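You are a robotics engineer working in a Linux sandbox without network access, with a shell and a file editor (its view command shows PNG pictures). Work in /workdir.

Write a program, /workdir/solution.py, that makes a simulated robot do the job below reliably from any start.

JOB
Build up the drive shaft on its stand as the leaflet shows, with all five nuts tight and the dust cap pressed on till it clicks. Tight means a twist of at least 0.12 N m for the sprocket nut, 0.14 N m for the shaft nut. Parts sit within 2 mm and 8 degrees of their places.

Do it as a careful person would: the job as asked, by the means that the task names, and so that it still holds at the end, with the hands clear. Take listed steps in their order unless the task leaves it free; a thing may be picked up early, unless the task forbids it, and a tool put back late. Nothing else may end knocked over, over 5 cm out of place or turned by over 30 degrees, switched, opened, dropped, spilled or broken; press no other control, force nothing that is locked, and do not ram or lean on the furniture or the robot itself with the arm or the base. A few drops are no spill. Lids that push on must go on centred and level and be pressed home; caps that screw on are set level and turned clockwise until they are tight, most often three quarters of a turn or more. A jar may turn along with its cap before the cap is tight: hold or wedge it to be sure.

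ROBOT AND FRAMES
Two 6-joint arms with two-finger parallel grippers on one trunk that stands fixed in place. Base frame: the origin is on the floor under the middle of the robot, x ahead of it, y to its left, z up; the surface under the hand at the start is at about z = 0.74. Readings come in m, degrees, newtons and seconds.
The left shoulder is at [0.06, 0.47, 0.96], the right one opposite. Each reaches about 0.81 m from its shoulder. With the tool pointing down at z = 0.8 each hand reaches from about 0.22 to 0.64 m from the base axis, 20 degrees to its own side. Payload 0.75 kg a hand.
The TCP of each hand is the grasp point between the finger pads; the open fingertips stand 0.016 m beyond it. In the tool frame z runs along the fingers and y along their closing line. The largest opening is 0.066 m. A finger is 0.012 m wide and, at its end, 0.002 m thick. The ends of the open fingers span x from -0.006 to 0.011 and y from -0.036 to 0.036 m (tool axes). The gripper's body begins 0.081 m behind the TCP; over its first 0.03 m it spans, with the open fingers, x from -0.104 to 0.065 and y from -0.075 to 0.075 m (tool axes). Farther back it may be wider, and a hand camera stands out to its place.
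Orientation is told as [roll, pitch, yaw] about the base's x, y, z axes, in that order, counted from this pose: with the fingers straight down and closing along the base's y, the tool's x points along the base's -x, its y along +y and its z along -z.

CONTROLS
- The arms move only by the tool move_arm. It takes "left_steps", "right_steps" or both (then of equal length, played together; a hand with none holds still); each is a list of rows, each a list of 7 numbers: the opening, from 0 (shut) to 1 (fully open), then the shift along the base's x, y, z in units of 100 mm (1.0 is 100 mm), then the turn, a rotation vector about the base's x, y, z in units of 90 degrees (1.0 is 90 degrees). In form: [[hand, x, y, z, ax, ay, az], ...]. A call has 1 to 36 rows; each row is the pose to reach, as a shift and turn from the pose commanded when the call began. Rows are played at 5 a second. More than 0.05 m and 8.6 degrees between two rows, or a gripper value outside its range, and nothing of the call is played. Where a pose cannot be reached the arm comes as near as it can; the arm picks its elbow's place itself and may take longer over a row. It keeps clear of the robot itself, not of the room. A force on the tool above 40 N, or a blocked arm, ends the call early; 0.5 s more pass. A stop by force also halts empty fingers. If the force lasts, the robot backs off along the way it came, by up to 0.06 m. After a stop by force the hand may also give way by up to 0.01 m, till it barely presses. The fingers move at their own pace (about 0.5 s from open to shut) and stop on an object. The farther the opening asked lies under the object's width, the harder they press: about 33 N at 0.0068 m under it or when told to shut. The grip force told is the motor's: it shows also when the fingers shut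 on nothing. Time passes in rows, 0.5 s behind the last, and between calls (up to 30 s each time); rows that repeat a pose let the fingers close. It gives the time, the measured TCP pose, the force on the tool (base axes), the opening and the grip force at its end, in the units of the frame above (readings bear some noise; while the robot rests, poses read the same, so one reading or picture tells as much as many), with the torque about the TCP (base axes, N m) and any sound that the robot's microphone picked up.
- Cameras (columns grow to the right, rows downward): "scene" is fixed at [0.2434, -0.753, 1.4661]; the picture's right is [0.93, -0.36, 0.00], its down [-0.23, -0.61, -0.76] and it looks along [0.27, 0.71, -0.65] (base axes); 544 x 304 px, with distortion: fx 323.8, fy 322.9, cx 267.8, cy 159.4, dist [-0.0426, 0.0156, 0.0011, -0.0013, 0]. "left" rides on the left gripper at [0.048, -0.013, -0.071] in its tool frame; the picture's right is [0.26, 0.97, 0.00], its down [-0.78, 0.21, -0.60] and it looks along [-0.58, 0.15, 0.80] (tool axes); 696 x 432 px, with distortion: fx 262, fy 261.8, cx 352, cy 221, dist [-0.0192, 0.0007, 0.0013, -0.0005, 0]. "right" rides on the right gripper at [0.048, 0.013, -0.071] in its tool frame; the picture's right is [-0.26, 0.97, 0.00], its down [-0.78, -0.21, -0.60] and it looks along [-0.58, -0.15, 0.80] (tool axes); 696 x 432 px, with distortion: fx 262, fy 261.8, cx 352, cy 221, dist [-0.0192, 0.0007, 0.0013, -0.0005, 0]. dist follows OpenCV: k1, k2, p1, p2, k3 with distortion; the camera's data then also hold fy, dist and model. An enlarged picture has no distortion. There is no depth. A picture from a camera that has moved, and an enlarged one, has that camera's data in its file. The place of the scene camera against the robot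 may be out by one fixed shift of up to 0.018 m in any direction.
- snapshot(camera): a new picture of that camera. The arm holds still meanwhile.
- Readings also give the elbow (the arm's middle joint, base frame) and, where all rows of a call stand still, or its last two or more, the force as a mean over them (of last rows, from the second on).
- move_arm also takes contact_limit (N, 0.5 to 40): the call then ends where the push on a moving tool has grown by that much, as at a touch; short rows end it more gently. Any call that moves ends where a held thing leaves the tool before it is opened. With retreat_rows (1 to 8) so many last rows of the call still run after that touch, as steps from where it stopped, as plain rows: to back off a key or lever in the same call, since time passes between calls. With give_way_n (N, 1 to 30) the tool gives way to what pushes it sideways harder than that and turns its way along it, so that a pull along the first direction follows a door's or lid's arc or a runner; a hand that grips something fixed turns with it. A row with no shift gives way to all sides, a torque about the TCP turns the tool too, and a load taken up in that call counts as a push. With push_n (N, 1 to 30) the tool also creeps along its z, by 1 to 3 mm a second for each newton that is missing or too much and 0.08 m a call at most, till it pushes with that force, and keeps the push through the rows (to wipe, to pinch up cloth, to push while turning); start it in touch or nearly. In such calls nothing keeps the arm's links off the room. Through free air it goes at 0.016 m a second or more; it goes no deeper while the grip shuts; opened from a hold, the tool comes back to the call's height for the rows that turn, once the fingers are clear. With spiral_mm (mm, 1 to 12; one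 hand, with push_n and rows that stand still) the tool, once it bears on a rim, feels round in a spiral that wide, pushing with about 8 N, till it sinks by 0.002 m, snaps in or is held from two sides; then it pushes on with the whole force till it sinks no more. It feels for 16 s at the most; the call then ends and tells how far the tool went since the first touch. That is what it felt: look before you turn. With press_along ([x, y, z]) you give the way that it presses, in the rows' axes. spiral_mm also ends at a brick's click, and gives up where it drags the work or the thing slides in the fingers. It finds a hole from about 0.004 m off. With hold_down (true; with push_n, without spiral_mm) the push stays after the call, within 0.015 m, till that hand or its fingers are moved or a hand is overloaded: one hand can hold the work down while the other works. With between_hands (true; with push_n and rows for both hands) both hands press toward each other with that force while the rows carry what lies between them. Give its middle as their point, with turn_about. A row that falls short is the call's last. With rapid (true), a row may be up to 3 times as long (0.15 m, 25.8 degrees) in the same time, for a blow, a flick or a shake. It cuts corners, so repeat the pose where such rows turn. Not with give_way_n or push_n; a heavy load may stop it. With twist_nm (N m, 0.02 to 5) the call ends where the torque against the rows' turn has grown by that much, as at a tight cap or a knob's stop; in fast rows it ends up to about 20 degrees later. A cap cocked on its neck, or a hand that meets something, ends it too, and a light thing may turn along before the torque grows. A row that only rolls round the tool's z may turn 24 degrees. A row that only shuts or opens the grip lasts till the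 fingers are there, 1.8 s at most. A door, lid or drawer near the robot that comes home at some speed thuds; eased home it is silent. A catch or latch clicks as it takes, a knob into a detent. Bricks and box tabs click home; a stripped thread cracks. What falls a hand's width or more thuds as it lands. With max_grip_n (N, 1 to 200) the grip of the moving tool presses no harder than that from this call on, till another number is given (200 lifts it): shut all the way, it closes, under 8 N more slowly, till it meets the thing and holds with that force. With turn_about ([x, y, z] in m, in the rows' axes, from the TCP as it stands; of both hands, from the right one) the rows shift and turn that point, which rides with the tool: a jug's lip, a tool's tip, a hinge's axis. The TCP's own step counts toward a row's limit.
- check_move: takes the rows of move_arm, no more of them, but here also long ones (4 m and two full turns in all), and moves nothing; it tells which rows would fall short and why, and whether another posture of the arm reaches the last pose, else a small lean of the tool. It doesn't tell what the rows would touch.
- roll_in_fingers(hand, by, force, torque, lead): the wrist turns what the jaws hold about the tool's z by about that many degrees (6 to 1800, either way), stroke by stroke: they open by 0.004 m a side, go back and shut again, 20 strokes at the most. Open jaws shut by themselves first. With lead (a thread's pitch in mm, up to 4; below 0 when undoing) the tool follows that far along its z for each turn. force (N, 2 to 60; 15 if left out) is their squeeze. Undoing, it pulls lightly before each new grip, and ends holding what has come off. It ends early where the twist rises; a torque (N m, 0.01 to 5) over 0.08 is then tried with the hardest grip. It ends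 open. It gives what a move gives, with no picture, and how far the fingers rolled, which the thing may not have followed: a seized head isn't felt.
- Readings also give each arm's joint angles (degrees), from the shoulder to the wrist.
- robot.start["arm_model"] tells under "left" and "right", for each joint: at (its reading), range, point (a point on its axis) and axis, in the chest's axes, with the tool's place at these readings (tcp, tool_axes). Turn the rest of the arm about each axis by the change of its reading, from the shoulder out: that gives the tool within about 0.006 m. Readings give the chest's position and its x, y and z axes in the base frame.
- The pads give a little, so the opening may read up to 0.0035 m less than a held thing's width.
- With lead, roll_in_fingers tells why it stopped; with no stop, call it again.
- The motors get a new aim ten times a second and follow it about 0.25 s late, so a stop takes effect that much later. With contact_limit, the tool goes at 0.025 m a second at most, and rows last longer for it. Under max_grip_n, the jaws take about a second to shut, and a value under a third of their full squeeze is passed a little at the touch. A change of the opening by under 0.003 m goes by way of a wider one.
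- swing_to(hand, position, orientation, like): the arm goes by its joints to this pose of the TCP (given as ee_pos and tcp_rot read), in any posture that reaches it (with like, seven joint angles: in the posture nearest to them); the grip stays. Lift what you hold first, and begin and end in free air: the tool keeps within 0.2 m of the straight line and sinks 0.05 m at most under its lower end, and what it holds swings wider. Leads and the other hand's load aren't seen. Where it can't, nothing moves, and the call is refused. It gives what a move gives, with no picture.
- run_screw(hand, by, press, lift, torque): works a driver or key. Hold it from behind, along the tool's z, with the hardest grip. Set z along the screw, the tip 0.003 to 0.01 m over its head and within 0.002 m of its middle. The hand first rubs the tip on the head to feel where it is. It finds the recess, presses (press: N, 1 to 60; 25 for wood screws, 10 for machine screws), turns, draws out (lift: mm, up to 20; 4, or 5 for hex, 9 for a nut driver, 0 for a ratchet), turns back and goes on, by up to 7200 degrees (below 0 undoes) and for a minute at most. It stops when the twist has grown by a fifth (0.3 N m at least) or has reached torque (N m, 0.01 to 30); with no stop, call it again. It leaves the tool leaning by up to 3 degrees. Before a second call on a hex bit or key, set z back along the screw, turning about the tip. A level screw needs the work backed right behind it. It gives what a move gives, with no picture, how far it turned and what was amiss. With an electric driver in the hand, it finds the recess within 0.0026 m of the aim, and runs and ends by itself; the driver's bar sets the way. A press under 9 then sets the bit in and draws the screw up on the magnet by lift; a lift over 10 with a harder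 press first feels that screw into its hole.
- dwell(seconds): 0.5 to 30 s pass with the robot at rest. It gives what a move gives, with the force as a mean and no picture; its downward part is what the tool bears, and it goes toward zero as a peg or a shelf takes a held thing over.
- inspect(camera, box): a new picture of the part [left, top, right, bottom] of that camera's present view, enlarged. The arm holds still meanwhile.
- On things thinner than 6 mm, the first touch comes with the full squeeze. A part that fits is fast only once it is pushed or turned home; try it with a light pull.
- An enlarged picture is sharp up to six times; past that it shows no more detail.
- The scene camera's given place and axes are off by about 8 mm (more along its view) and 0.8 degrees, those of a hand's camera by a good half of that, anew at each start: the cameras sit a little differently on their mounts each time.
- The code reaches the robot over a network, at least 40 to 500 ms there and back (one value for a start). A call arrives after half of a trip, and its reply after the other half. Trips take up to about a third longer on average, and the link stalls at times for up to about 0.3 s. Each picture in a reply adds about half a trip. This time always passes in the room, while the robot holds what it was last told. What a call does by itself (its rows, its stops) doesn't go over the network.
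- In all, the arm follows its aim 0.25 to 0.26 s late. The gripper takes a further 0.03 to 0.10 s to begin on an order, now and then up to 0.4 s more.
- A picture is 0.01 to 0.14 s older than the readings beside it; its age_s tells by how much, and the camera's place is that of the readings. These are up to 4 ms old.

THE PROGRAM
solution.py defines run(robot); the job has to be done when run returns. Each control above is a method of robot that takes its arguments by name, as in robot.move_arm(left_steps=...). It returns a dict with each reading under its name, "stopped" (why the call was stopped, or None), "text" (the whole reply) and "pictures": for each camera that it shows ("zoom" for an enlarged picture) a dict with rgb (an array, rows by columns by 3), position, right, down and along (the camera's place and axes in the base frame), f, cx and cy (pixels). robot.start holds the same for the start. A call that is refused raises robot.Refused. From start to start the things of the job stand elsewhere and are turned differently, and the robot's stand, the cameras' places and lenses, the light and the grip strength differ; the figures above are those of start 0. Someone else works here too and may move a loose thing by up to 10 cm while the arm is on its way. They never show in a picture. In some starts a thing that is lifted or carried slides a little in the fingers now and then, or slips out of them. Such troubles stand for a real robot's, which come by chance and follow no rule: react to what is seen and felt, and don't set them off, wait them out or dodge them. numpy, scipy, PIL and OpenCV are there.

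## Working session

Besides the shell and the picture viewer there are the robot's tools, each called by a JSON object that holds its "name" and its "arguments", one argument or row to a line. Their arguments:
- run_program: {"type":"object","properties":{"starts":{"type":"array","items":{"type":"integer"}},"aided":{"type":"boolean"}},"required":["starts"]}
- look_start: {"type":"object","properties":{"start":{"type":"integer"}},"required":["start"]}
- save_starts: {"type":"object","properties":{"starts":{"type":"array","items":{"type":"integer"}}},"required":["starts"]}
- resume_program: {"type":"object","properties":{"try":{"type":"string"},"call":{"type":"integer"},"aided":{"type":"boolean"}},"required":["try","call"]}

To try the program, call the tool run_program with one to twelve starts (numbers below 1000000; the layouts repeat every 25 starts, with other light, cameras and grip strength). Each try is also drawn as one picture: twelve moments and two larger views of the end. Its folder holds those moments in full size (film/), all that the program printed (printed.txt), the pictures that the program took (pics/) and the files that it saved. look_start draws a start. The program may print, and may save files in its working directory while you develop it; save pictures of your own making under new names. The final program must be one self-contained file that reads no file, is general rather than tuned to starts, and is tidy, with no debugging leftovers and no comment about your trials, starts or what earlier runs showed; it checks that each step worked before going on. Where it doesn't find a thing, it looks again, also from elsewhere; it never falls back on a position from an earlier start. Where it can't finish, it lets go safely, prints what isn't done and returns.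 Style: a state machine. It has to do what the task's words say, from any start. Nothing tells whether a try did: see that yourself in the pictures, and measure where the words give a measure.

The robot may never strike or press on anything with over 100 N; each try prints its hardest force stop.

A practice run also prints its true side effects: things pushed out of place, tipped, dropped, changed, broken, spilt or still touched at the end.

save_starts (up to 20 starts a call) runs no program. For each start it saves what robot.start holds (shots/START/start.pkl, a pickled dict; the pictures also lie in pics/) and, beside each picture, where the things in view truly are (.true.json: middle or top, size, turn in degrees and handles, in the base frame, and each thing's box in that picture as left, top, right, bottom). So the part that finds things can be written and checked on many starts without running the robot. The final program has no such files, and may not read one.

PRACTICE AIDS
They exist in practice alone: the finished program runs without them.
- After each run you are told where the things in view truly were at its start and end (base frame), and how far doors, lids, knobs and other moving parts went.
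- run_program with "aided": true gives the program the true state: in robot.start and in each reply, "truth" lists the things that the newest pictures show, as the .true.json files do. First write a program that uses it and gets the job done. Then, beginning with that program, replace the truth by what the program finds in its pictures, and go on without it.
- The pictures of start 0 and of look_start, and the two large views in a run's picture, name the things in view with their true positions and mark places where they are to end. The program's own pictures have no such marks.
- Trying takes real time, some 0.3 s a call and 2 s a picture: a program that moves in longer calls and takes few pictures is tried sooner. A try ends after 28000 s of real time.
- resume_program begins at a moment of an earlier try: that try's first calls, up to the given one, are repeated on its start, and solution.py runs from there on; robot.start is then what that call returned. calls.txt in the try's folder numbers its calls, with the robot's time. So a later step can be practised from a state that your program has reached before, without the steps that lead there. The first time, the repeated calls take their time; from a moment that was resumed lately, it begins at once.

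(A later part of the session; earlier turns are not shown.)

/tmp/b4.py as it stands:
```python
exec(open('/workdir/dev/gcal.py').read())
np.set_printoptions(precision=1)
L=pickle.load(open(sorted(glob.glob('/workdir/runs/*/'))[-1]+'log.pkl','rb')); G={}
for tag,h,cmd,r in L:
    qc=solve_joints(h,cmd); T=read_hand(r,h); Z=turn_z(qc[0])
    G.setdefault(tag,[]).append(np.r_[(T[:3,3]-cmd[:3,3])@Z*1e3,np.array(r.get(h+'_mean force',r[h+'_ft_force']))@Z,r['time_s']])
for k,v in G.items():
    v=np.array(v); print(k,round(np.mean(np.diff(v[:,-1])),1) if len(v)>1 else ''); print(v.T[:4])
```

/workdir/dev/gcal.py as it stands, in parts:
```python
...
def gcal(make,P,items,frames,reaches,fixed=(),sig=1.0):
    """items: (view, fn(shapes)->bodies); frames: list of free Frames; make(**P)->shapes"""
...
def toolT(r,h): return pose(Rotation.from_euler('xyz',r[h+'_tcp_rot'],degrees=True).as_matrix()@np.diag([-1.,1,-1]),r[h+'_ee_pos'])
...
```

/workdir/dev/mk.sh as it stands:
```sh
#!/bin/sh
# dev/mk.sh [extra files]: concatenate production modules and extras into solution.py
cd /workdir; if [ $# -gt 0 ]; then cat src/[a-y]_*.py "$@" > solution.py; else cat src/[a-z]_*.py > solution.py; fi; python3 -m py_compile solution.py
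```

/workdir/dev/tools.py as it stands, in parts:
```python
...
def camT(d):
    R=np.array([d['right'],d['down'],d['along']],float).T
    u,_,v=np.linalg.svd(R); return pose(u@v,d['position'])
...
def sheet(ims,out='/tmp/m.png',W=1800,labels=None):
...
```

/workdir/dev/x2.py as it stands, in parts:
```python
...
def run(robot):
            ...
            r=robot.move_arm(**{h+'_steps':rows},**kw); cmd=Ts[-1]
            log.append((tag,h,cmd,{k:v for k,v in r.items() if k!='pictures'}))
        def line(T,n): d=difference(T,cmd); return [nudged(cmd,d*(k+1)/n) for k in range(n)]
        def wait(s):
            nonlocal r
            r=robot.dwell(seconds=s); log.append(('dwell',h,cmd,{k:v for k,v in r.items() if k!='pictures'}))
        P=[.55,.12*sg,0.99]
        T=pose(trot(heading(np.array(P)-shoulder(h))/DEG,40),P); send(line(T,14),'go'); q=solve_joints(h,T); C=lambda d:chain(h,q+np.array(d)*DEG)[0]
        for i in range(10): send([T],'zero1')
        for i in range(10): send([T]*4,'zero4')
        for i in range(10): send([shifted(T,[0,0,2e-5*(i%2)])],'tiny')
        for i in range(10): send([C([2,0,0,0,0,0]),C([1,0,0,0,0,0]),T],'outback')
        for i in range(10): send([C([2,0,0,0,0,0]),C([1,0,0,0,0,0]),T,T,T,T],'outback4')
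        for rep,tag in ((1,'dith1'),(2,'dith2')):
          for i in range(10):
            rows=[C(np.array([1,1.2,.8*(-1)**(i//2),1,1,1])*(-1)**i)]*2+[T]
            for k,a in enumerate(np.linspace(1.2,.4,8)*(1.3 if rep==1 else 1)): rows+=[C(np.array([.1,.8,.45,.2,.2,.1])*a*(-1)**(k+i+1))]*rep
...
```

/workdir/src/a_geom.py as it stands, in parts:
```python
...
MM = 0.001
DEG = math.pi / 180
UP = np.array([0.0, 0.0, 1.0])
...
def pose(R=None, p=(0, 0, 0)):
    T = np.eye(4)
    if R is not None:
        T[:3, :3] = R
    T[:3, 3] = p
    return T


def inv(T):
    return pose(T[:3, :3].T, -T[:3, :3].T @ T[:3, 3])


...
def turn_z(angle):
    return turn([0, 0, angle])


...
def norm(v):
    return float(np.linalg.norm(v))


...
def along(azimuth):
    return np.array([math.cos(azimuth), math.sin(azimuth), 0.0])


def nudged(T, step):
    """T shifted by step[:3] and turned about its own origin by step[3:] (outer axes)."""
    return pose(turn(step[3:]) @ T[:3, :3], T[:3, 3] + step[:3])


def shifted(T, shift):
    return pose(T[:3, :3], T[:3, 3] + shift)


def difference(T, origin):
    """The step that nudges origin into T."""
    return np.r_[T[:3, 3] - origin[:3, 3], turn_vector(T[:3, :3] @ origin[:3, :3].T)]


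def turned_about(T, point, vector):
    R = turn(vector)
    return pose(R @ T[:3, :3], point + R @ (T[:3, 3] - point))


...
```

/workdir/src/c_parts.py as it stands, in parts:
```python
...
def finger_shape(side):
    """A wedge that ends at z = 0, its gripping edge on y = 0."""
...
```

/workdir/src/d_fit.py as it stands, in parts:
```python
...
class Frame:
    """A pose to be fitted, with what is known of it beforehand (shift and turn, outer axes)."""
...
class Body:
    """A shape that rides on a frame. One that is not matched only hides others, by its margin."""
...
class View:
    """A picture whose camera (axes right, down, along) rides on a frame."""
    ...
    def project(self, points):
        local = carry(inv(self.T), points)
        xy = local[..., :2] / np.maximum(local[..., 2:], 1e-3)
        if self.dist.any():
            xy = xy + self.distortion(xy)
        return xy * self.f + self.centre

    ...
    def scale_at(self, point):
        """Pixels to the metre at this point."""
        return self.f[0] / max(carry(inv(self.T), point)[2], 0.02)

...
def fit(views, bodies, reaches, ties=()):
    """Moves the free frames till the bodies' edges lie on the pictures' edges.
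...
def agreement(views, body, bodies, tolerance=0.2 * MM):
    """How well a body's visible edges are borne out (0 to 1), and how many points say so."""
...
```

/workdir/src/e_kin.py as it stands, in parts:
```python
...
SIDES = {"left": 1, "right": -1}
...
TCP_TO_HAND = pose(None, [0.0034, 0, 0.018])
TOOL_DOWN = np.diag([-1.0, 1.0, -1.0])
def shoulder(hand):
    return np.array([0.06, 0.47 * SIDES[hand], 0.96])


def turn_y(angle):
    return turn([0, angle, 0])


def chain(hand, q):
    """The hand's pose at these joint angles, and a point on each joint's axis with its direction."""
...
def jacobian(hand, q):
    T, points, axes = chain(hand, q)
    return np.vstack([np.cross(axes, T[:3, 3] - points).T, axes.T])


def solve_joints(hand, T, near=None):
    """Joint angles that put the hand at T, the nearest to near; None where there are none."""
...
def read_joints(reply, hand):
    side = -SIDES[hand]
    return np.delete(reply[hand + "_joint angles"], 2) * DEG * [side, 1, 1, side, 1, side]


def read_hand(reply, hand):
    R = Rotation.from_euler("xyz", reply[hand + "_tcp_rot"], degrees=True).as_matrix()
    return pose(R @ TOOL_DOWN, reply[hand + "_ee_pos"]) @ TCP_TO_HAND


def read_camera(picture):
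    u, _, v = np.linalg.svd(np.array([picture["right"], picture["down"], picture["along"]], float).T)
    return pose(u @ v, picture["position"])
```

```bash
cd /workdir
cat >> src/e_kin.py <<'E'


class ArmModel:
    """Where a hand truly is at given readings: errors of the joints' zeros, the base and the tool."""

    SPREAD = np.r_[np.array([1.5, 1.0, 1.0, 3.5, 1.7, 4.0]) * DEG,
                   [2 * MM] * 3, [0.2 * DEG] * 3, [1.5 * MM] * 3, [0.35 * DEG] * 3]

    def __init__(self, hand, errors=np.zeros(18)):
        self.hand, self.errors, self.zeros = hand, errors, errors[:6]
        self.base = shifted(turned_about(np.eye(4), shoulder(hand), errors[9:12]), errors[6:9])
        self.tool = nudged(np.eye(4), errors[12:])

    def hand_at(self, q):
        return self.base @ chain(self.hand, q + self.zeros)[0] @ self.tool

    def joints_for(self, T, near=None):
        near = None if near is None else near + self.zeros
        q = solve_joints(self.hand, inv(self.base) @ T @ inv(self.tool), near)
        return None if q is None else q - self.zeros
E
cat > src/f_arm.py <<'E'


# ----------------------------------------------------------------------------
# Driving an arm. Each joint sticks within a band, so its aim has to lead it
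# ----------------------------------------------------------------------------

STICKING = np.array([0.2, 0.8, 0.33, 0.12, 0.12, 0.08]) * DEG
FULL_OPENING = 66 * MM
NOMINAL_MOUNT = {"left": ([0.048, -0.013, -0.0704], [0.256, 0.967, 0.0], [-0.577, 0.153, 0.802]),
                 "right": ([0.048, 0.013, -0.0704], [-0.256, 0.967, 0.0], [-0.577, -0.153, 0.802])}
FINGERS = {side: finger_shape(side) for side in (-1, 1)}


class Trouble(Exception):
    """A step did not work; the state machine decides what comes next."""


class Arm:
    def __init__(self, robot, hand):
        self.robot, self.hand, self.model = robot, hand, ArmModel(hand)
        place, right, ahead = NOMINAL_MOUNT[hand]
        self.told_mount = inv(TCP_TO_HAND) @ read_camera(
            {"position": place, "right": right, "down": np.cross(ahead, right), "along": ahead})
        self.mount = self.told_mount
        self.note(robot.start)
        self.aim = self.q.copy()
        self.lead = np.array([-STICKING, STICKING])
        self.way = np.zeros(6)
        self.opening = 1.0

    def note(self, reply):
        self.reply = reply
        coarse = read_joints(reply, self.hand)
        fine = solve_joints(self.hand, read_hand(reply, self.hand), coarse)
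        self.q = fine if fine is not None and np.abs(fine - coarse).max() < 1 * DEG else coarse
        self.gap = reply[self.hand + "_finger_gap"]
        self.squeeze = reply[self.hand + "_grasp_force"]
        self.force = np.array(reply.get(self.hand + "_mean force", reply[self.hand + "_ft_force"]))
        self.torque = np.array(reply[self.hand + "_wrist_torque"])

    @property
    def T(self):
        return self.model.hand_at(self.q)

    def joints_for(self, T, near=None):
        q = self.model.joints_for(T, self.q if near is None else near)
        if q is None:
            raise Trouble(f"the {self.hand} arm cannot reach {T[:3, 3].round(3)}")
        return q

    def leading(self, way):
        return self.lead.mean(0) + way * (self.lead[1] - self.lead[0]) / 2

    def send(self, aims, openings=None, **options):
        """Plays joint aims as rows; tells why the robot stopped early, if it did."""
        openings = [self.opening] * len(aims) if openings is None else openings
        steps, last = [], self.aim
        for aim, opening in zip(aims, openings):
            size = difference(self.tool_pose(aim), self.tool_pose(last))
            count = math.ceil(max(norm(size[:3]) / 0.046, norm(size[3:]) / (8.2 * DEG), 1))
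            steps += [(last + (aim - last) * (k + 1) / count, opening) for k in range(count)]
            last = aim
        for first in range(0, len(steps), 36):
            origin, part = self.tool_pose(self.aim), steps[first:first + 36]
            rows = [[float(opening), *(difference(self.tool_pose(aim), origin) * ([10] * 3 + [2 / math.pi] * 3))]
                    for aim, opening in part]
            self.note(self.robot.move_arm(**{self.hand + "_steps": rows}, **options))
            self.aim, self.opening = part[-1]
            if self.reply["stopped"]:
                self.way = np.zeros(6)
                self.aim = self.q + self.leading(self.way)
                return self.reply["stopped"]
        return None

    def tool_pose(self, q):
        return chain(self.hand, q)[0] @ inv(TCP_TO_HAND)

    def follow(self, path, learn=True, **options):
        """Moves through these joint angles, one a row, and learns from where the joints come to rest."""
        path, start, before = np.array(path), self.q, self.way.copy()
        aims = []
        for k, q in enumerate(path):
            ahead = path[min(k + 2, len(path) - 1)] - (path[k - 1] if k else start)
            self.way = np.where(np.abs(ahead) > 0.025 * DEG, np.sign(ahead), self.way)
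            if k == 0 and (self.way != before)[:3].any() and np.abs(path[-1] - start).max() < 15 * DEG:
                aims.append(start + self.leading(0.8 * self.way))
            aims.append(q + self.leading(self.way))
        asked = path[-1] - start
        self.way = np.where(np.abs(asked) > 0.025 * DEG, self.way, 0.5 * self.way)
        aims[-1] = path[-1] + self.leading(self.way)
        stopped = self.send(aims, **options)
        if learn and not stopped:
            self.learn(asked, path[-1] - self.q, before)
        return stopped

    def learn(self, asked, missing, before):
        short = np.abs(asked).max() < 3 * DEG
        for j in np.flatnonzero(np.abs(self.way) == 1):
            change = float(np.clip(missing[j], -2.5 * DEG, 2.5 * DEG))
            if abs(asked[j] - missing[j]) < 0.25 * abs(asked[j]):
                change += 0.12 * STICKING[j] * self.way[j]
            if short and self.way[j] != before[j]:
                side = int(self.way[j] > 0)
                width = np.clip(self.lead[1, j] - self.lead[0, j] + change * self.way[j],
                                1.0 * STICKING[j], 3.4 * STICKING[j])
                self.lead[side, j] += change
                self.lead[1 - side, j] = self.lead[side, j] - width * self.way[j]
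            else:
                self.lead[:, j] += change

    def straight(self, T, pace=0.025, start=None, near=None):
        """The joint angles along a straight way to T, gentle at both ends; pace is the longest step."""
        start, q = self.T if start is None else start, self.q if near is None else near
        step = difference(T, start)
        path = []
        for share in eased(max(norm(step[:3]) / pace, norm(step[3:]) / (6.5 * DEG))):
            q = self.joints_for(nudged(start, share * step), q)
            path.append(q)
        return path

    def sweep(self, q):
        """The joint angles along a turn of all joints to q."""
        size = difference(chain(self.hand, q)[0], chain(self.hand, self.q)[0])
        rows = max(norm(size[:3]) / 0.04, norm(size[3:]) / (8 * DEG), np.abs(q - self.q).max() / (12 * DEG))
        return [self.q + share * (q - self.q) for share in eased(rows)]

    def move(self, T, pace=0.025, within=None, **options):
        stopped = self.follow(self.straight(T, pace), **options)
        if within and not stopped:
            self.settle(T, within)
        return stopped

    def settle(self, T, within):
        """Corrects till the hand rests within this distance of T."""
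        for _ in range(6):
            miss = difference(T, self.T)
            if norm(miss[:3]) < within and norm(miss[3:]) < 0.35 * DEG + 5 * within:
                return True
            if self.follow([self.joints_for(T)]):
                break
        return False

    def set_gap(self, gap, **options):
        opening = float(np.clip(gap / FULL_OPENING, 0, 1))
        self.send([self.aim] * 2, [opening] * 2, **options)

    def rest(self, seconds):
        self.note(self.robot.dwell(seconds=seconds))

    def frame(self):
        return Frame(self.T, 1.5 * MM, 0.35 * DEG)

    def fingers(self, frame, matched=False):
        return [Body(shape, frame, pose(None, [0, side * self.gap / 2, 0]), matched,
                     -0.2 * MM if matched else 0.5 * MM) for side, shape in FINGERS.items()]

    def look(self, centre=None, radius=None):
        """A picture from the hand's camera, enlarged about a sphere if one is given; its frame is the hand's."""
        if centre is None:
            self.note(self.robot.snapshot(camera=self.hand))
            picture = dict(self.reply["pictures"][self.hand])
            picture.update(cx=picture["cx"] - 0.5, cy=picture["cy"] - 0.5)
        else:
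            wide = View(self.robot.start["pictures"][self.hand], self.frame(), self.mount)
            middle = wide.project(centre)
            oblique = 1 + 0.6 * norm((middle - wide.centre) / wide.f) ** 2
            share = np.clip(radius * wide.scale_at(centre) * oblique / (wide.size[1] / 2), 1 / 6, 1)
            half = share * wide.size / 2
            middle = np.clip(middle, half, wide.size - half)
            box = np.r_[middle - half, middle + half].round()
            self.note(self.robot.inspect(camera=self.hand, box=[int(x) for x in box]))
            picture = self.reply["pictures"]["zoom"]
        view = View(picture, self.frame(), self.mount)
        view.arm, view.q, view.fingers = self, self.q, self.fingers(view.frame)
        return view

    def measure_mount(self):
        """Finds how the camera sits on the hand from the look of the fingers."""
        self.set_gap(0.6 * FULL_OPENING)
        view = self.look(self.T[:3, 3], 0.034)
        fingers = self.fingers(Frame(np.eye(4)), matched=True)
        view.offset, results = np.eye(4), []
        for shift in itertools.product((-4 * MM, 4 * MM), repeat=3):
            view.frame = Frame(self.told_mount, 5 * MM, 0.35 * DEG)
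            view.frame.T = shifted(self.told_mount, shift)
            fit([view], fingers, np.array([6, 4, 2, 1, 0.5]) * MM)
            results.append((np.mean([agreement([view], body, fingers)[0] for body in fingers]), view.frame.T))
        score, mount = max(results, key=lambda result: result[0])
        self.set_gap(FULL_OPENING)
        if score > 0.45:
            self.mount = mount
        return score > 0.45


def eased(rows):
    """Shares of a way, one a row, for so many full steps and a gentle start and end."""
    count = max(1, math.ceil(rows + min(rows, 2.0) * 0.75))
    speeds = np.minimum(np.minimum(np.arange(count), np.arange(count)[::-1]) + 1.0, 2.5)
    return np.cumsum(speeds) / speeds.sum()


def hand_pose(place, azimuth, lean=0.0):
    """The fingers point down, leaned out toward azimuth, and close across that direction."""
    return pose(turn_z(azimuth) @ turn_y(-lean) @ TOOL_DOWN, place)
E
cat > dev/x3.py <<'E'
import pickle
SURVEY=[(0.33,0.36,1.00,-15,0),(0.50,0.40,1.00,-5,0),(0.46,0.17,1.00,-25,0),(0.30,0.10,1.00,-20,0),(0.33,0.20,0.93,-30,15),(0.40,0.22,1.0,-40,30),(0.42,0.27,0.98,-80,5),(0.36,0.06,0.97,5,15)]
def run(robot):
    arms={h:Arm(robot,h) for h in SIDES}; log=[]
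    def at(h,x,y,z,az,lean): return hand_pose([x,y*SIDES[h],z],az*DEG*SIDES[h],lean*DEG)
    for h,o in (('left','right'),('right','left')):
        a=arms[h]; b=arms[o]; b.follow(b.sweep(b.joints_for(at(o,.3,.45,1.03,0,0))))
        for k,s in enumerate(SURVEY):
            T=at(h,*s); st=a.follow(a.sweep(a.joints_for(T)))
            if k==0: print(a.measure_mount(),difference(a.mount,a.told_mount).round(4))
            v=a.look(); log.append((h,a.q,a.mount,a.gap,a.reply['pictures'][h])); print(h,k,st,(difference(T,a.T)[:3]*1e3).round(1),(a.q/DEG).round())
        if h=='left':
            rng=np.random.default_rng(0); T0=at(h,.52,.14,.97,-35,35); a.follow(a.sweep(a.joints_for(T0)))
            for k in range(14):
                T=shifted(T0,rng.normal(size=3)*(.002 if k%2 else .012)); a.move(T); E=[difference(T,a.T)]
                while norm(E[-1][:3])>.0005 and len(E)<7: a.follow([a.joints_for(T)]); E.append(difference(T,a.T))
                print((E[0][:3]*1e3).round(1),[round(norm(e[:3])*1e3,1) for e in E],round(norm(E[-1][3:])/DEG,2),((a.lead[1]-a.lead[0])/2/DEG).round(2))
    pickle.dump(log,open('log.pkl','wb'))
E
dev/mk.sh dev/x3.py
```

```text
(no output)
```

{"name": "run_program", "arguments": {
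  "starts": [0,3]
}}

```text
start 0: the program crashed; ended at 7 s after 4 calls; force stops 0; side effects: none; picture: runs/012_start0/film.png
truly, at the start (base frame, m): ball bearing middle [0.277, 0.015, 0.752], turned 47.0 degrees; short spacer middle [0.377, 0.263, 0.757], turned -17.0 degrees; red disc hub middle [0.377, -0.018, 0.762], turned 9.0 degrees; brake disc middle [0.543, 0.387, 0.756], turned 122.0 degrees; clamp plate middle [0.635, 0.153, 0.755], turned -107.0 degrees; long spacer middle [0.393, 0.385, 0.756], turned 50.0 degrees; ball bearing middle [0.285, 0.303, 0.755], turned -113.0 degrees; short spacer middle [0.434, 0.325, 0.757], turned 99.0 degrees; blue sprocket hub middle [0.55, -0.144, 0.762], turned -71.0 degrees; chain sprocket middle [0.629, -0.291, 0.758], turned 164.0 degrees; shaft washer middle [0.34, -0.159, 0.76], turned -99.0 degrees; sprocket nut middle [0.277, -0.254, 0.752], turned -132.0 degrees; sprocket nut middle [0.295, 0.082, 0.763], turned 171.0 degrees; sprocket nut middle [0.507, -0.248, 0.763], turned 159.0 degrees; sprocket nut middle [0.413, -0.396, 0.752], turned -13.0 degrees; shaft nut middle [0.386, 0.086, 0.756], turned 10.0 degrees
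truly, at the end (base frame, m): ball bearing middle [0.277, 0.015, 0.752], turned 47.0 degrees; short spacer middle [0.377, 0.263, 0.757], turned -17.0 degrees; red disc hub middle [0.377, -0.018, 0.762], turned 9.0 degrees; brake disc middle [0.543, 0.387, 0.756], turned 122.0 degrees; clamp plate middle [0.635, 0.153, 0.755], turned -107.0 degrees; long spacer middle [0.393, 0.385, 0.756], turned 50.0 degrees; short spacer middle [0.434, 0.325, 0.757], turned 99.0 degrees; blue sprocket hub middle [0.55, -0.144, 0.762], turned -71.0 degrees; chain sprocket middle [0.629, -0.291, 0.758], turned 164.0 degrees; shaft washer middle [0.34, -0.159, 0.76], turned -99.0 degrees; sprocket nut middle [0.277, -0.254, 0.752], turned -132.0 degrees; sprocket nut middle [0.295, 0.082, 0.763], turned 171.0 degrees; sprocket nut middle [0.507, -0.248, 0.763], turned 159.0 degrees; sprocket nut middle [0.413, -0.396, 0.752], turned -13.0 degrees; shaft nut middle [0.386, 0.086, 0.756], turned 10.0 degrees
Traceback (most recent call last):
  File "solution.py", line 913, in run
    if k==0: print(a.measure_mount(),difference(a.mount,a.told_mount).round(4))
                   ~~~~~~~~~~~~~~~^^
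  File "solution.py", line 879, in measure_mount
    view = self.look(self.T[:3, 3], 0.034)
  File "solution.py", line 870, in look
    self.note(self.robot.inspect(camera=self.hand, box=[int(x) for x in box]))
    ~~~~~~~~~^^^^^^^^^^^^^^^^^^^^^^^^^^^^^^^^^^^^^^^^^^^^^^^^^^^^^^^^^^^^^^^^^
  File "solution.py", line 732, in note
    coarse = read_joints(reply, self.hand)
  File "solution.py", line 669, in read_joints
    return np.delete(reply[hand + "_joint angles"], 2) * DEG * [side, 1, 1, side, 1, side]
                     ~~~~~^^^^^^^^^^^^^^^^^^^^^^^^
KeyError: 'left_joint angles'

start 3: the program crashed; ended at 7 s after 4 calls; force stops 0; side effects: none; picture: runs/012_start3/film.png
truly, at the start (base frame, m): ball bearing middle [0.34, 0.106, 0.757], turned -123.0 degrees; short spacer middle [0.267, 0.177, 0.746], turned -111.0 degrees; red disc hub middle [0.424, 0.114, 0.762], turned 92.0 degrees; brake disc middle [0.564, 0.19, 0.758], turned -26.0 degrees; clamp plate middle [0.637, 0.013, 0.754], turned 74.0 degrees; long spacer middle [0.276, 0.066, 0.751], turned -83.0 degrees; ball bearing middle [0.391, 0.224, 0.757], turned 86.0 degrees; short spacer middle [0.341, 0.296, 0.757], turned -13.0 degrees; blue sprocket hub middle [0.308, -0.093, 0.762], turned 18.0 degrees; chain sprocket middle [0.571, -0.32, 0.758], turned 165.0 degrees; shaft washer middle [0.34, -0.209, 0.76], turned -99.0 degrees; sprocket nut middle [0.391, -0.421, 0.749], turned 85.0 degrees; sprocket nut middle [0.391, -0.273, 0.763], turned 64.0 degrees; sprocket nut middle [0.45, -0.354, 0.763], turned -30.0 degrees; sprocket nut middle [0.266, -0.369, 0.749], turned -2.0 degrees; shaft nut middle [0.265, -0.283, 0.745], turned 116.0 degrees
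truly, at the end (base frame, m): ball bearing middle [0.34, 0.106, 0.757], turned -123.0 degrees; short spacer middle [0.267, 0.177, 0.746], turned -111.0 degrees; red disc hub middle [0.424, 0.114, 0.762], turned 92.0 degrees; brake disc middle [0.564, 0.19, 0.758], turned -26.0 degrees; clamp plate middle [0.637, 0.013, 0.754], turned 74.0 degrees; long spacer middle [0.276, 0.066, 0.751], turned -83.0 degrees; ball bearing middle [0.391, 0.224, 0.757], turned 86.0 degrees; short spacer middle [0.341, 0.296, 0.757], turned -13.0 degrees; blue sprocket hub middle [0.308, -0.093, 0.762], turned 18.0 degrees; chain sprocket middle [0.571, -0.32, 0.758], turned 165.0 degrees; shaft washer middle [0.34, -0.209, 0.76], turned -99.0 degrees; sprocket nut middle [0.391, -0.421, 0.749], turned 85.0 degrees; sprocket nut middle [0.391, -0.273, 0.763], turned 64.0 degrees; sprocket nut middle [0.45, -0.354, 0.763], turned -30.0 degrees; sprocket nut middle [0.266, -0.369, 0.749], turned -2.0 degrees; shaft nut middle [0.265, -0.283, 0.745], turned 116.0 degrees
Traceback (most recent call last):
  File "solution.py", line 913, in run
    if k==0: print(a.measure_mount(),difference(a.mount,a.told_mount).round(4))
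                   ~~~~~~~~~~~~~~~^^
  File "solution.py", line 879, in measure_mount
    view = self.look(self.T[:3, 3], 0.034)
  File "solution.py", line 870, in look
    self.note(self.robot.inspect(camera=self.hand, box=[int(x) for x in box]))
    ~~~~~~~~~^^^^^^^^^^^^^^^^^^^^^^^^^^^^^^^^^^^^^^^^^^^^^^^^^^^^^^^^^^^^^^^^^
  File "solution.py", line 732, in note
    coarse = read_joints(reply, self.hand)
  File "solution.py", line 669, in read_joints
    return np.delete(reply[hand + "_joint angles"], 2) * DEG * [side, 1, 1, side, 1, side]
                     ~~~~~^^^^^^^^^^^^^^^^^^^^^^^^
KeyError: 'left_joint angles'
```

```bash
cd /workdir; cat > /tmp/b5.py <<'E'
exec(open('/workdir/dev/gcal.py').read())
np.set_printoptions(precision=5)
for h in SIDES:
    M=[]
    for s in range(12):
        st=pickle.load(open(f'/workdir/shots/{s}/start.pkl','rb')); M.append(inv(toolT(st,h))@camT(st['pictures'][h]))
    D=np.array([difference(m,M[0]) for m in M]); m=nudged(M[0],D.mean(0)); print(m[:3,3],m[:3,0],m[:3,2],D.std(0)*U)
E
python3 /tmp/b5.py
```

```text
[ 0.04817 -0.01274 -0.07041] [ 0.25582  0.96672 -0.00018] [-0.57686  0.1528   0.80242] [0.27952 0.2763  0.16685 0.03502 0.03798 0.05737]
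[ 0.04792  0.01312 -0.07028] [-0.25624  0.96661 -0.00034] [-0.57699 -0.15267  0.80236] [0.4725  0.60648 0.18253 0.04284 0.0466  0.03383]
```

```bash
cd /workdir; cat > /tmp/b6.py <<'E'
exec(open('/workdir/dev/gcal.py').read())
np.set_printoptions(precision=2)
for s in (1,3):
  R=[r for r in pickle.load(open(f'/tmp/reg{s}.pkl','rb')) if r[0]=='step']
  A=np.array([difference(read_hand(r[6],'left'),r[2])*U for r in R]); B=np.array([difference(r[3],r[2])*U for r in R])
  print('reading-cam',A.mean(0),A.std(0)); print('true-cam',B.std(0)); print(A[:,:3].T)
E
python3 /tmp/b6.py
```

```text
reading-cam [ 0.27  0.03 -0.02 -0.02  0.01  0.01] [0.11 0.16 0.14 0.03 0.03 0.03]
true-cam [0.09 0.12 0.07 0.02 0.02 0.02]
[[ 0.31  0.28  0.19  0.26  0.28  0.28  0.23  0.28  0.06  0.14  0.01  0.36  0.34  0.32  0.33  0.27  0.32  0.49  0.34]
 [-0.03 -0.01  0.19 -0.15  0.12  0.12  0.32 -0.16 -0.14  0.22  0.07 -0.03 -0.11  0.38  0.08 -0.12 -0.15 -0.03  0.05]
 [-0.12 -0.06  0.11 -0.07 -0.12 -0.12  0.12  0.12 -0.18  0.2  -0.15 -0.12  0.03 -0.2   0.02  0.37 -0.12 -0.07 -0.1 ]]
reading-cam [-0.07  0.3   0.17  0.    0.04  0.07] [0.21 0.24 0.12 0.03 0.03 0.02]
true-cam [1.79 1.88 0.98 0.52 0.49 0.14]
[[-0.24 -0.61 -0.24 -0.23  0.06  0.15 -0.09 -0.02 -0.    0.01 -0.04  0.16  0.12  0.16 -0.36 -0.03 -0.19 -0.2   0.3 ]
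 [ 0.24  0.23  0.26  0.13  0.57  0.67  0.37  0.08  0.05  0.13  0.22  0.06 -0.    0.27  0.32  0.2   0.41  0.41  1.03]
 [ 0.    0.04  0.33  0.34  0.22  0.11  0.2   0.32  0.25  0.27  0.23  0.02 -0.05  0.01  0.14  0.35  0.23  0.12  0.07]]
```

```bash
cd /workdir; python3 - <<'E'
p='src/f_arm.py'; s=open(p).read()
s=s.replace('''NOMINAL_MOUNT = {"left": ([0.048, -0.013, -0.0704], [0.256, 0.967, 0.0], [-0.577, 0.153, 0.802]),
                 "right": ([0.048, 0.013, -0.0704], [-0.256, 0.967, 0.0], [-0.577, -0.153, 0.802])}
''','')
s=s.replace('''        place, right, ahead = NOMINAL_MOUNT[hand]
        self.told_mount = inv(TCP_TO_HAND) @ read_camera(
            {"position": place, "right": right, "down": np.cross(ahead, right), "along": ahead})
        self.mount = self.told_mount
''','''        self.mount = self.told_mount = nominal_mount(hand)
''')
s=s.replace('''        self.reply = reply
        coarse = read_joints(reply, self.hand)
        fine = solve_joints(self.hand, read_hand(reply, self.hand), coarse)
        self.q = fine if fine is not None and np.abs(fine - coarse).max() < 1 * DEG else coarse
''','''        self.reply, self.q = reply, read_joints(reply, self.hand)
        self.refine(read_hand(reply, self.hand))
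''')
s=s.replace('''    @property
    def T(self):
        return self.model''','''    def refine(self, told):
        """The joint angles are told coarsely; a told pose of the hand gives them more finely."""
        J = jacobian(self.hand, self.q) * np.array([1, 1, 1, 0.3, 0.3, 0.3])[:, None]
        miss = difference(told, chain(self.hand, self.q)[0]) * [1, 1, 1, 0.3, 0.3, 0.3]
        self.q = self.q + np.linalg.solve(J.T @ J + 1e-5 * np.eye(6), J.T @ miss)

    @property
    def T(self):
        return self.model''')
s=s.replace('''            self.note(self.robot.snapshot(camera=self.hand))
            picture = dict(self.reply["pictures"][self.hand])
''','''            picture = dict(self.robot.snapshot(camera=self.hand)["pictures"][self.hand])
''')
s=s.replace('''            self.note(self.robot.inspect(camera=self.hand, box=[int(x) for x in box]))
            picture = self.reply["pictures"]["zoom"]
''','''            picture = self.robot.inspect(camera=self.hand, box=[int(x) for x in box])["pictures"]["zoom"]
        self.refine(read_camera(picture) @ inv(self.told_mount))
''')
s=s.replace("view.arm, view.q, view.fingers = self, self.q, self.fingers(view.frame)","view.arm, view.q, view.fingers, view.picture = self, self.q, self.fingers(view.frame), picture")
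open(p,'w').write(s)
p='src/e_kin.py'; s=open(p).read()
s=s.replace('''class ArmModel:''','''def nominal_mount(hand):
    """The pose of the hand's camera in the hand's frame, as the robot tells it."""
    side = SIDES[hand]
    right, ahead = np.array([0.256 * side, 0.9667, 0]), np.array([-0.577, 0.1527 * side, 0.8024])
    return inv(TCP_TO_HAND) @ read_camera({"position": [0.048, -0.0129 * side, -0.0704],
                                           "right": right, "down": np.cross(ahead, right), "along": ahead})


class ArmModel:''')
open(p,'w').write(s)
E
sed -i "s/a.reply\['pictures'\]\[h\]/v.picture/" dev/x3.py; dev/mk.sh dev/x3.py
```

```text
(no output)
```

{"name": "run_program", "arguments": {
  "starts": [0]
}}

```text
start 0: the program ran to its end; ended at 170 s after 136 calls; force stops 0; side effects: none; picture: runs/013_start0/film.png
truly, at the start (base frame, m): ball bearing middle [0.277, 0.015, 0.752], turned 47.0 degrees; short spacer middle [0.377, 0.263, 0.757], turned -17.0 degrees; red disc hub middle [0.377, -0.018, 0.762], turned 9.0 degrees; brake disc middle [0.543, 0.387, 0.756], turned 122.0 degrees; clamp plate middle [0.635, 0.153, 0.755], turned -107.0 degrees; long spacer middle [0.393, 0.385, 0.756], turned 50.0 degrees; ball bearing middle [0.285, 0.303, 0.755], turned -113.0 degrees; short spacer middle [0.434, 0.325, 0.757], turned 99.0 degrees; blue sprocket hub middle [0.55, -0.144, 0.762], turned -71.0 degrees; chain sprocket middle [0.629, -0.291, 0.758], turned 164.0 degrees; shaft washer middle [0.34, -0.159, 0.76], turned -99.0 degrees; sprocket nut middle [0.277, -0.254, 0.752], turned -132.0 degrees; sprocket nut middle [0.295, 0.082, 0.763], turned 171.0 degrees; sprocket nut middle [0.507, -0.248,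 0.763], turned 159.0 degrees; sprocket nut middle [0.413, -0.396, 0.752], turned -13.0 degrees; shaft nut middle [0.386, 0.086, 0.756], turned 10.0 degrees
truly, at the end (base frame, m): ball bearing middle [0.277, 0.015, 0.752], turned 47.0 degrees; short spacer middle [0.377, 0.263, 0.757], turned -17.0 degrees; red disc hub middle [0.377, -0.018, 0.762], turned 9.0 degrees; brake disc middle [0.543, 0.387, 0.756], turned 122.0 degrees; clamp plate middle [0.635, 0.153, 0.755], turned -107.0 degrees; long spacer middle [0.393, 0.385, 0.756], turned 50.0 degrees; ball bearing middle [0.285, 0.303, 0.755], turned -113.0 degrees; short spacer middle [0.434, 0.325, 0.757], turned 99.0 degrees; blue sprocket hub middle [0.55, -0.144, 0.762], turned -71.0 degrees; chain sprocket middle [0.629, -0.291, 0.758], turned 164.0 degrees; shaft washer middle [0.34, -0.159, 0.76], turned -99.0 degrees; sprocket nut middle [0.277, -0.254, 0.752], turned -132.0 degrees; sprocket nut middle [0.295, 0.082, 0.763], turned 171.0 degrees; sprocket nut middle [0.507, -0.248, 0.763], turned 159.0 degrees; sprocket nut middle [0.413, -0.396, 0.752], turned -13.0 degrees; shaft nut middle [0.386, 0.086, 0.756], turned 10.0 degrees
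True [ 0.0044  0.0055 -0.0002 -0.0032  0.0026 -0.0055]
left 0 None [ 0.9 -0.5 -5.5] [-22. -12. 110.  -0.  81.  -7.]
left 1 None [ 2.4 -0.9  9.9] [-9. 18. 75.  0. 88. -4.]
left 2 None [1.7 2.  4.5] [-37.  31.  54.  -0.  95. -12.]
left 3 None [-3.7  2.8 -6.7] [-57.  17.  73.   1.  89. -36.]
left 4 None [ 1.8 -3.1 -1. ] [-47.  -2. 115.   5.  52. -20.]
left 5 None [2.  1.5 4.2] [-35.  -6. 111.  -4.  46.   7.]
left 6 None [1.  1.2 0.4] [-27.  10.  90.  -5.  79.  53.]
left 7 None [-1.7  3.   0.1] [-60.  26.  69.  16.  79. -66.]
[ 3.6 -0.8  6.4] [7.4, 1.9, 0.9, 2.2, 1.5, 1.3, 1.1] 0.28 [0.18 0.94 0.35 0.07 0.09 0.04]
[-2.3  1.7 -2.7] [3.9, 1.5, 1.2, 3.5, 1.2, 0.9, 1.6] 0.19 [0.24 0.96 0.56 0.2  0.2  0.14]
[-2.1 -0.5  1.1] [2.5, 3.9, 3.5, 1.3, 1.2, 1.3, 0.4] 0.42 [0.15 0.9  0.53 0.2  0.2  0.04]
[2.  2.  0.3] [2.8, 1.6, 1.2, 0.5] 0.14 [0.16 0.76 0.45 0.06 0.2  0.1 ]
[-0.9  1.  -0.7] [1.5, 0.7, 1.7, 3.7, 1.8, 2.0, 0.8] 0.19 [0.16 0.71 0.43 0.2  0.2  0.04]
[ 0.2 -0.2  1.9] [1.9, 1.8, 2.2, 2.7, 1.5, 0.8, 0.3] 0.48 [0.31 0.74 0.4  0.2  0.13 0.14]
[-2.  -2.2 -0.2] [3.0, 0.9, 0.9, 2.9, 1.4, 1.5, 2.7] 0.34 [0.11 0.82 0.42 0.2  0.19 0.14]
[1.4 0.8 1.9] [2.5, 2.0, 1.3, 1.3, 2.4, 1.7, 1.8] 0.33 [0.27 0.86 0.56 0.06 0.2  0.14]
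[ 0.2 -2.6  0.7] [2.7, 1.8, 2.4, 0.9, 0.9, 0.8, 0.8] 0.26 [0.19 0.79 0.46 0.17 0.13 0.14]
[-1.5  1.1 -0.1] [1.9, 1.7, 0.6, 0.9, 0.9, 0.9, 2.9] 0.43 [0.1  0.87 0.56 0.2  0.06 0.04]
[ 0.3 -1.7  0.5] [1.8, 1.2, 2.3, 2.5, 1.4, 2.0, 2.8] 0.22 [0.1  0.87 0.52 0.2  0.11 0.14]
[-0.2  1.2  2.8] [3.0, 2.3, 1.2, 0.7, 1.1, 1.1, 1.0] 0.27 [0.1  0.87 0.56 0.08 0.2  0.13]
[-0.3 -1.2 -1.2] [1.7, 1.5, 1.4, 1.0, 2.1, 1.7, 2.1] 0.22 [0.14 0.87 0.49 0.2  0.06 0.14]
[-0.9  1.6 -0.2] [1.8, 1.0, 1.0, 4.2, 1.5, 1.6, 2.2] 0.45 [0.18 0.85 0.22 0.19 0.06 0.04]
True [-0.0049 -0.0009  0.0005 -0.0092 -0.0004  0.0031]
right 0 None [ 3.7 -4.3  2.6] [ 23. -11. 111.   1.  81.   7.]
right 1 None [-1.9 -5.1  6.4] [10. 19. 74. -0. 88.  5.]
right 2 None [ 1.7 -3.6  1.3] [37. 31. 53.  0. 96. 12.]
right 3 None [-2.8 -0.8 -4.5] [57. 17. 75. -1. 88. 37.]
right 4 None [ 2.5  3.2 -2.4] [ 47.  -2. 115.  -4.  52.  19.]
right 5 None [ 1.5 -1.1  3.4] [ 35.  -6. 111.   4.  46.  -7.]
right 6 None [-0.3 -0.9  2.5] [ 28.  10.  90.   4.  78. -52.]
right 7 None [-1.1 -1.7 -0.6] [ 60.  25.  70. -15.  77.  66.]
```

```bash
cd /workdir; python3 - <<'E'
s=open('dev/x2.py').read()
a=s.index("        for i in range(10): send([T],'zero1')"); b=s.index("    pickle.dump")
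s=s[:a]+'''        t=np.cross(UP,along(q[0]))
        for kw,name in (({},'plain'),({'contact_limit':30},'limit')):
          for size in (.05,.15,.4,1,3):
            send([shifted(T,-t*.008)]*2,'up'); send([T]*3,'up',**kw)
            for i in range(8): send([shifted(T,t*size*MM*(i+1))]*3,f'{name}{size}',**kw)
'''+s[b:]
open('dev/x4.py','w').write(s)
E
dev/mk.sh dev/x4.py; sed -i 's/print(v.T\[:4\])/print(v.T[[1,3]]) if k!="up" else 0/' /tmp/b4.py
```

```text
(no output)
```

{"name": "run_program", "arguments": {
  "starts": [1]
}}

```text
start 1: the program ran to its end; ended at 135 s after 101 calls; force stops 0; side effects: none; picture: runs/014_start1/film.png
truly, at the start (base frame, m): ball bearing middle [0.644, 0.163, 0.752], turned 20.0 degrees; short spacer middle [0.638, 0.247, 0.752], turned -53.0 degrees; red disc hub middle [0.545, 0.261, 0.762], turned -66.0 degrees; brake disc middle [0.584, 0.44, 0.758], turned 42.0 degrees; clamp plate middle [0.282, 0.149, 0.754], turned -166.0 degrees; long spacer middle [0.319, 0.237, 0.762], turned 161.0 degrees; ball bearing middle [0.338, 0.345, 0.757], turned -149.0 degrees; short spacer middle [0.446, 0.25, 0.757], turned 123.0 degrees; blue sprocket hub middle [0.607, -0.052, 0.762], turned 102.0 degrees; chain sprocket middle [0.591, -0.239, 0.758], turned 54.0 degrees; shaft washer middle [0.34, -0.059, 0.76], turned -99.0 degrees; sprocket nut middle [0.641, 0.06, 0.752], turned 99.0 degrees; sprocket nut middle [0.379, 0.11, 0.763], turned -96.0 degrees; sprocket nut middle [0.447, -0.129, 0.763], turned -73.0 degrees; sprocket nut middle [0.389, 0.012, 0.763], turned 102.0 degrees; shaft nut middle [0.283, -0.149, 0.751], turned 35.0 degrees
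truly, at the end (base frame, m): ball bearing middle [0.644, 0.163, 0.752], turned 20.0 degrees; short spacer middle [0.638, 0.247, 0.752], turned -53.0 degrees; red disc hub middle [0.545, 0.261, 0.762], turned -66.0 degrees; brake disc middle [0.584, 0.44, 0.758], turned 42.0 degrees; clamp plate middle [0.282, 0.149, 0.754], turned -166.0 degrees; long spacer middle [0.319, 0.237, 0.762], turned 161.0 degrees; ball bearing middle [0.338, 0.345, 0.757], turned -149.0 degrees; short spacer middle [0.446, 0.25, 0.757], turned 123.0 degrees; blue sprocket hub middle [0.607, -0.052, 0.762], turned 102.0 degrees; chain sprocket middle [0.591, -0.239, 0.758], turned 54.0 degrees; shaft washer middle [0.34, -0.059, 0.76], turned -99.0 degrees; sprocket nut middle [0.641, 0.06, 0.752], turned 99.0 degrees; sprocket nut middle [0.379, 0.11, 0.763], turned -96.0 degrees; sprocket nut middle [0.447, -0.129, 0.763], turned -73.0 degrees; sprocket nut middle [0.389, 0.012, 0.763], turned 102.0 degrees; shaft nut middle [0.283, -0.149, 0.751], turned 35.0 degrees
```

```bash
python3 /tmp/b4.py
```

```text
go 
[[-1.4]
 [-6.7]]
up 6.3
plain0.05 1.3
[[-0.8 -0.9 -0.9 -1.1 -1.1 -1.1 -1.1 -1.2]
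 [-5.5 -4.9 -4.6 -4.1 -4.2 -3.8 -3.7 -3.3]]
plain0.15 1.3
[[-2.3 -2.5 -2.6 -2.7 -2.8 -2.9 -3.  -3.1]
 [-3.3 -2.7 -2.  -2.2 -1.8 -1.7 -1.9 -1.7]]
plain0.4 1.3
[[-2.8 -3.1 -2.3 -2.7 -3.  -3.4 -2.3 -2.7]
 [-2.1 -1.9 -2.5 -2.2 -2.4 -2.1 -2.8 -2.5]]
plain1 1.3
[[-3.3 -2.9 -2.9 -2.3 -3.3 -2.8 -2.4 -3.2]
 [-2.7 -3.6 -3.5 -3.8 -2.  -2.6 -2.5 -2.1]]
plain3 1.3
[[-3.1 -3.4 -3.8 -3.5 -3.2 -2.8 -3.1 -3.5]
 [ 0.7  0.2  0.3  0.1 -0.4 -4.4 -4.6 -1.8]]
limit0.05 1.3
[[-2.8 -2.9 -2.9 -2.8 -2.9 -2.9 -3.  -2.9]
 [ 0.4  0.5  0.5  0.1  0.2  0.3 -0.1  0.2]]
limit0.15 1.3
[[-3.1 -3.2 -3.3 -3.5 -3.7 -3.7 -3.8 -4. ]
 [ 0.2  0.3  0.1  0.1 -1.9 -1.8 -1.5 -1.6]]
limit0.4 1.3
[[-4.  -4.4 -3.6 -3.9 -4.2 -4.6 -5.  -4.2]
 [ 1.6  2.2 -1.4 -1.8 -1.8  3.3  2.7  2.1]]
limit1 1.3
[[-4.7 -4.2 -4.1 -4.2 -3.8 -4.7 -4.  -3.4]
 [ 2.7 -1.6 -1.8 -1.9 -2.1 -2.4 -0.2 -2.5]]
limit3 1.3
[[-3.5 -3.9 -4.4 -3.8 -4.3 -4.4 -3.7 -3.8]
 [-2.6  1.8  0.7  0.2  0.6 -3.6  0.4  0.2]]
```

```bash
cd /workdir; python3 - <<'E'
p='src/f_arm.py'; s=open(p).read()
a=s.index("    def learn("); b=s.index("    def straight(")
s=s[:a]+'''    def learn(self, asked, missing, before):
        size = np.abs(asked).max()
        for j in np.flatnonzero(np.abs(self.way) == 1):
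            change = float(np.clip(missing[j], -2.5 * DEG, 2.5 * DEG))
            if size < 2 * DEG and abs(change) < 0.3 * DEG:
                change *= 0.55
            self.lead[:, j] += change
            if size < 3 * DEG and self.way[j] != before[j] and j < 3:
                width = np.clip(self.lead[1, j] - self.lead[0, j] + 0.6 * change * self.way[j],
                                1.2 * STICKING[j], 3 * STICKING[j])
                side = int(self.way[j] > 0)
                self.lead[1 - side, j] = self.lead[side, j] - width * self.way[j]

'''+s[b:]
a=s.index("    def settle("); b=s.index("    def set_gap(")
s=s[:a]+'''    def settle(self, T, within, height=1.3):
        """Corrects till the hand rests this near to T, mostly by the joints that stick least."""
        weight = 1 / np.array([1, 1, height, 9, 9, 9]) / within
        for _ in range(6):
            miss = difference(T, self.T) * weight
            if norm(miss[:2]) < 1 and np.abs(miss[2:]).max() < 1:
                return True
            J = jacobian(self.hand, self.q + self.model.zeros) * weight[:, None]
            options = []
            for held in ([], [1], [2], [1, 2]):
                free = [j for j in range(6) if j not in held]
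                step = np.zeros(6)
                step[free] = np.linalg.solve(J[:, free].T @ J[:, free] + np.eye(len(free)) / (2 * DEG) ** 2,
                                             J[:, free].T @ miss)
                turning_back = sum(step[j] * self.way[j] < 0 for j in (1, 2))
                options.append((norm(miss - J @ step) ** 2 + 0.1 * len(free) + 0.25 * turning_back, step))
            if self.follow([self.q + min(options, key=lambda option: option[0])[1]]):
                break
        return False

'''+s[b:]
open(p,'w').write(s)
E
cat > /tmp/b7.py <<'E'
exec(open('/workdir/dev/gcal.py').read())
L=pickle.load(open('/workdir/runs/013_start0/log.pkl','rb'))
sheet([cv2.resize(l[4]['rgb'],None,fx=.63,fy=.63,interpolation=cv2.INTER_AREA) for l in L],W=1760)
E
python3 /tmp/b7.py
```

```text
(no output)
```

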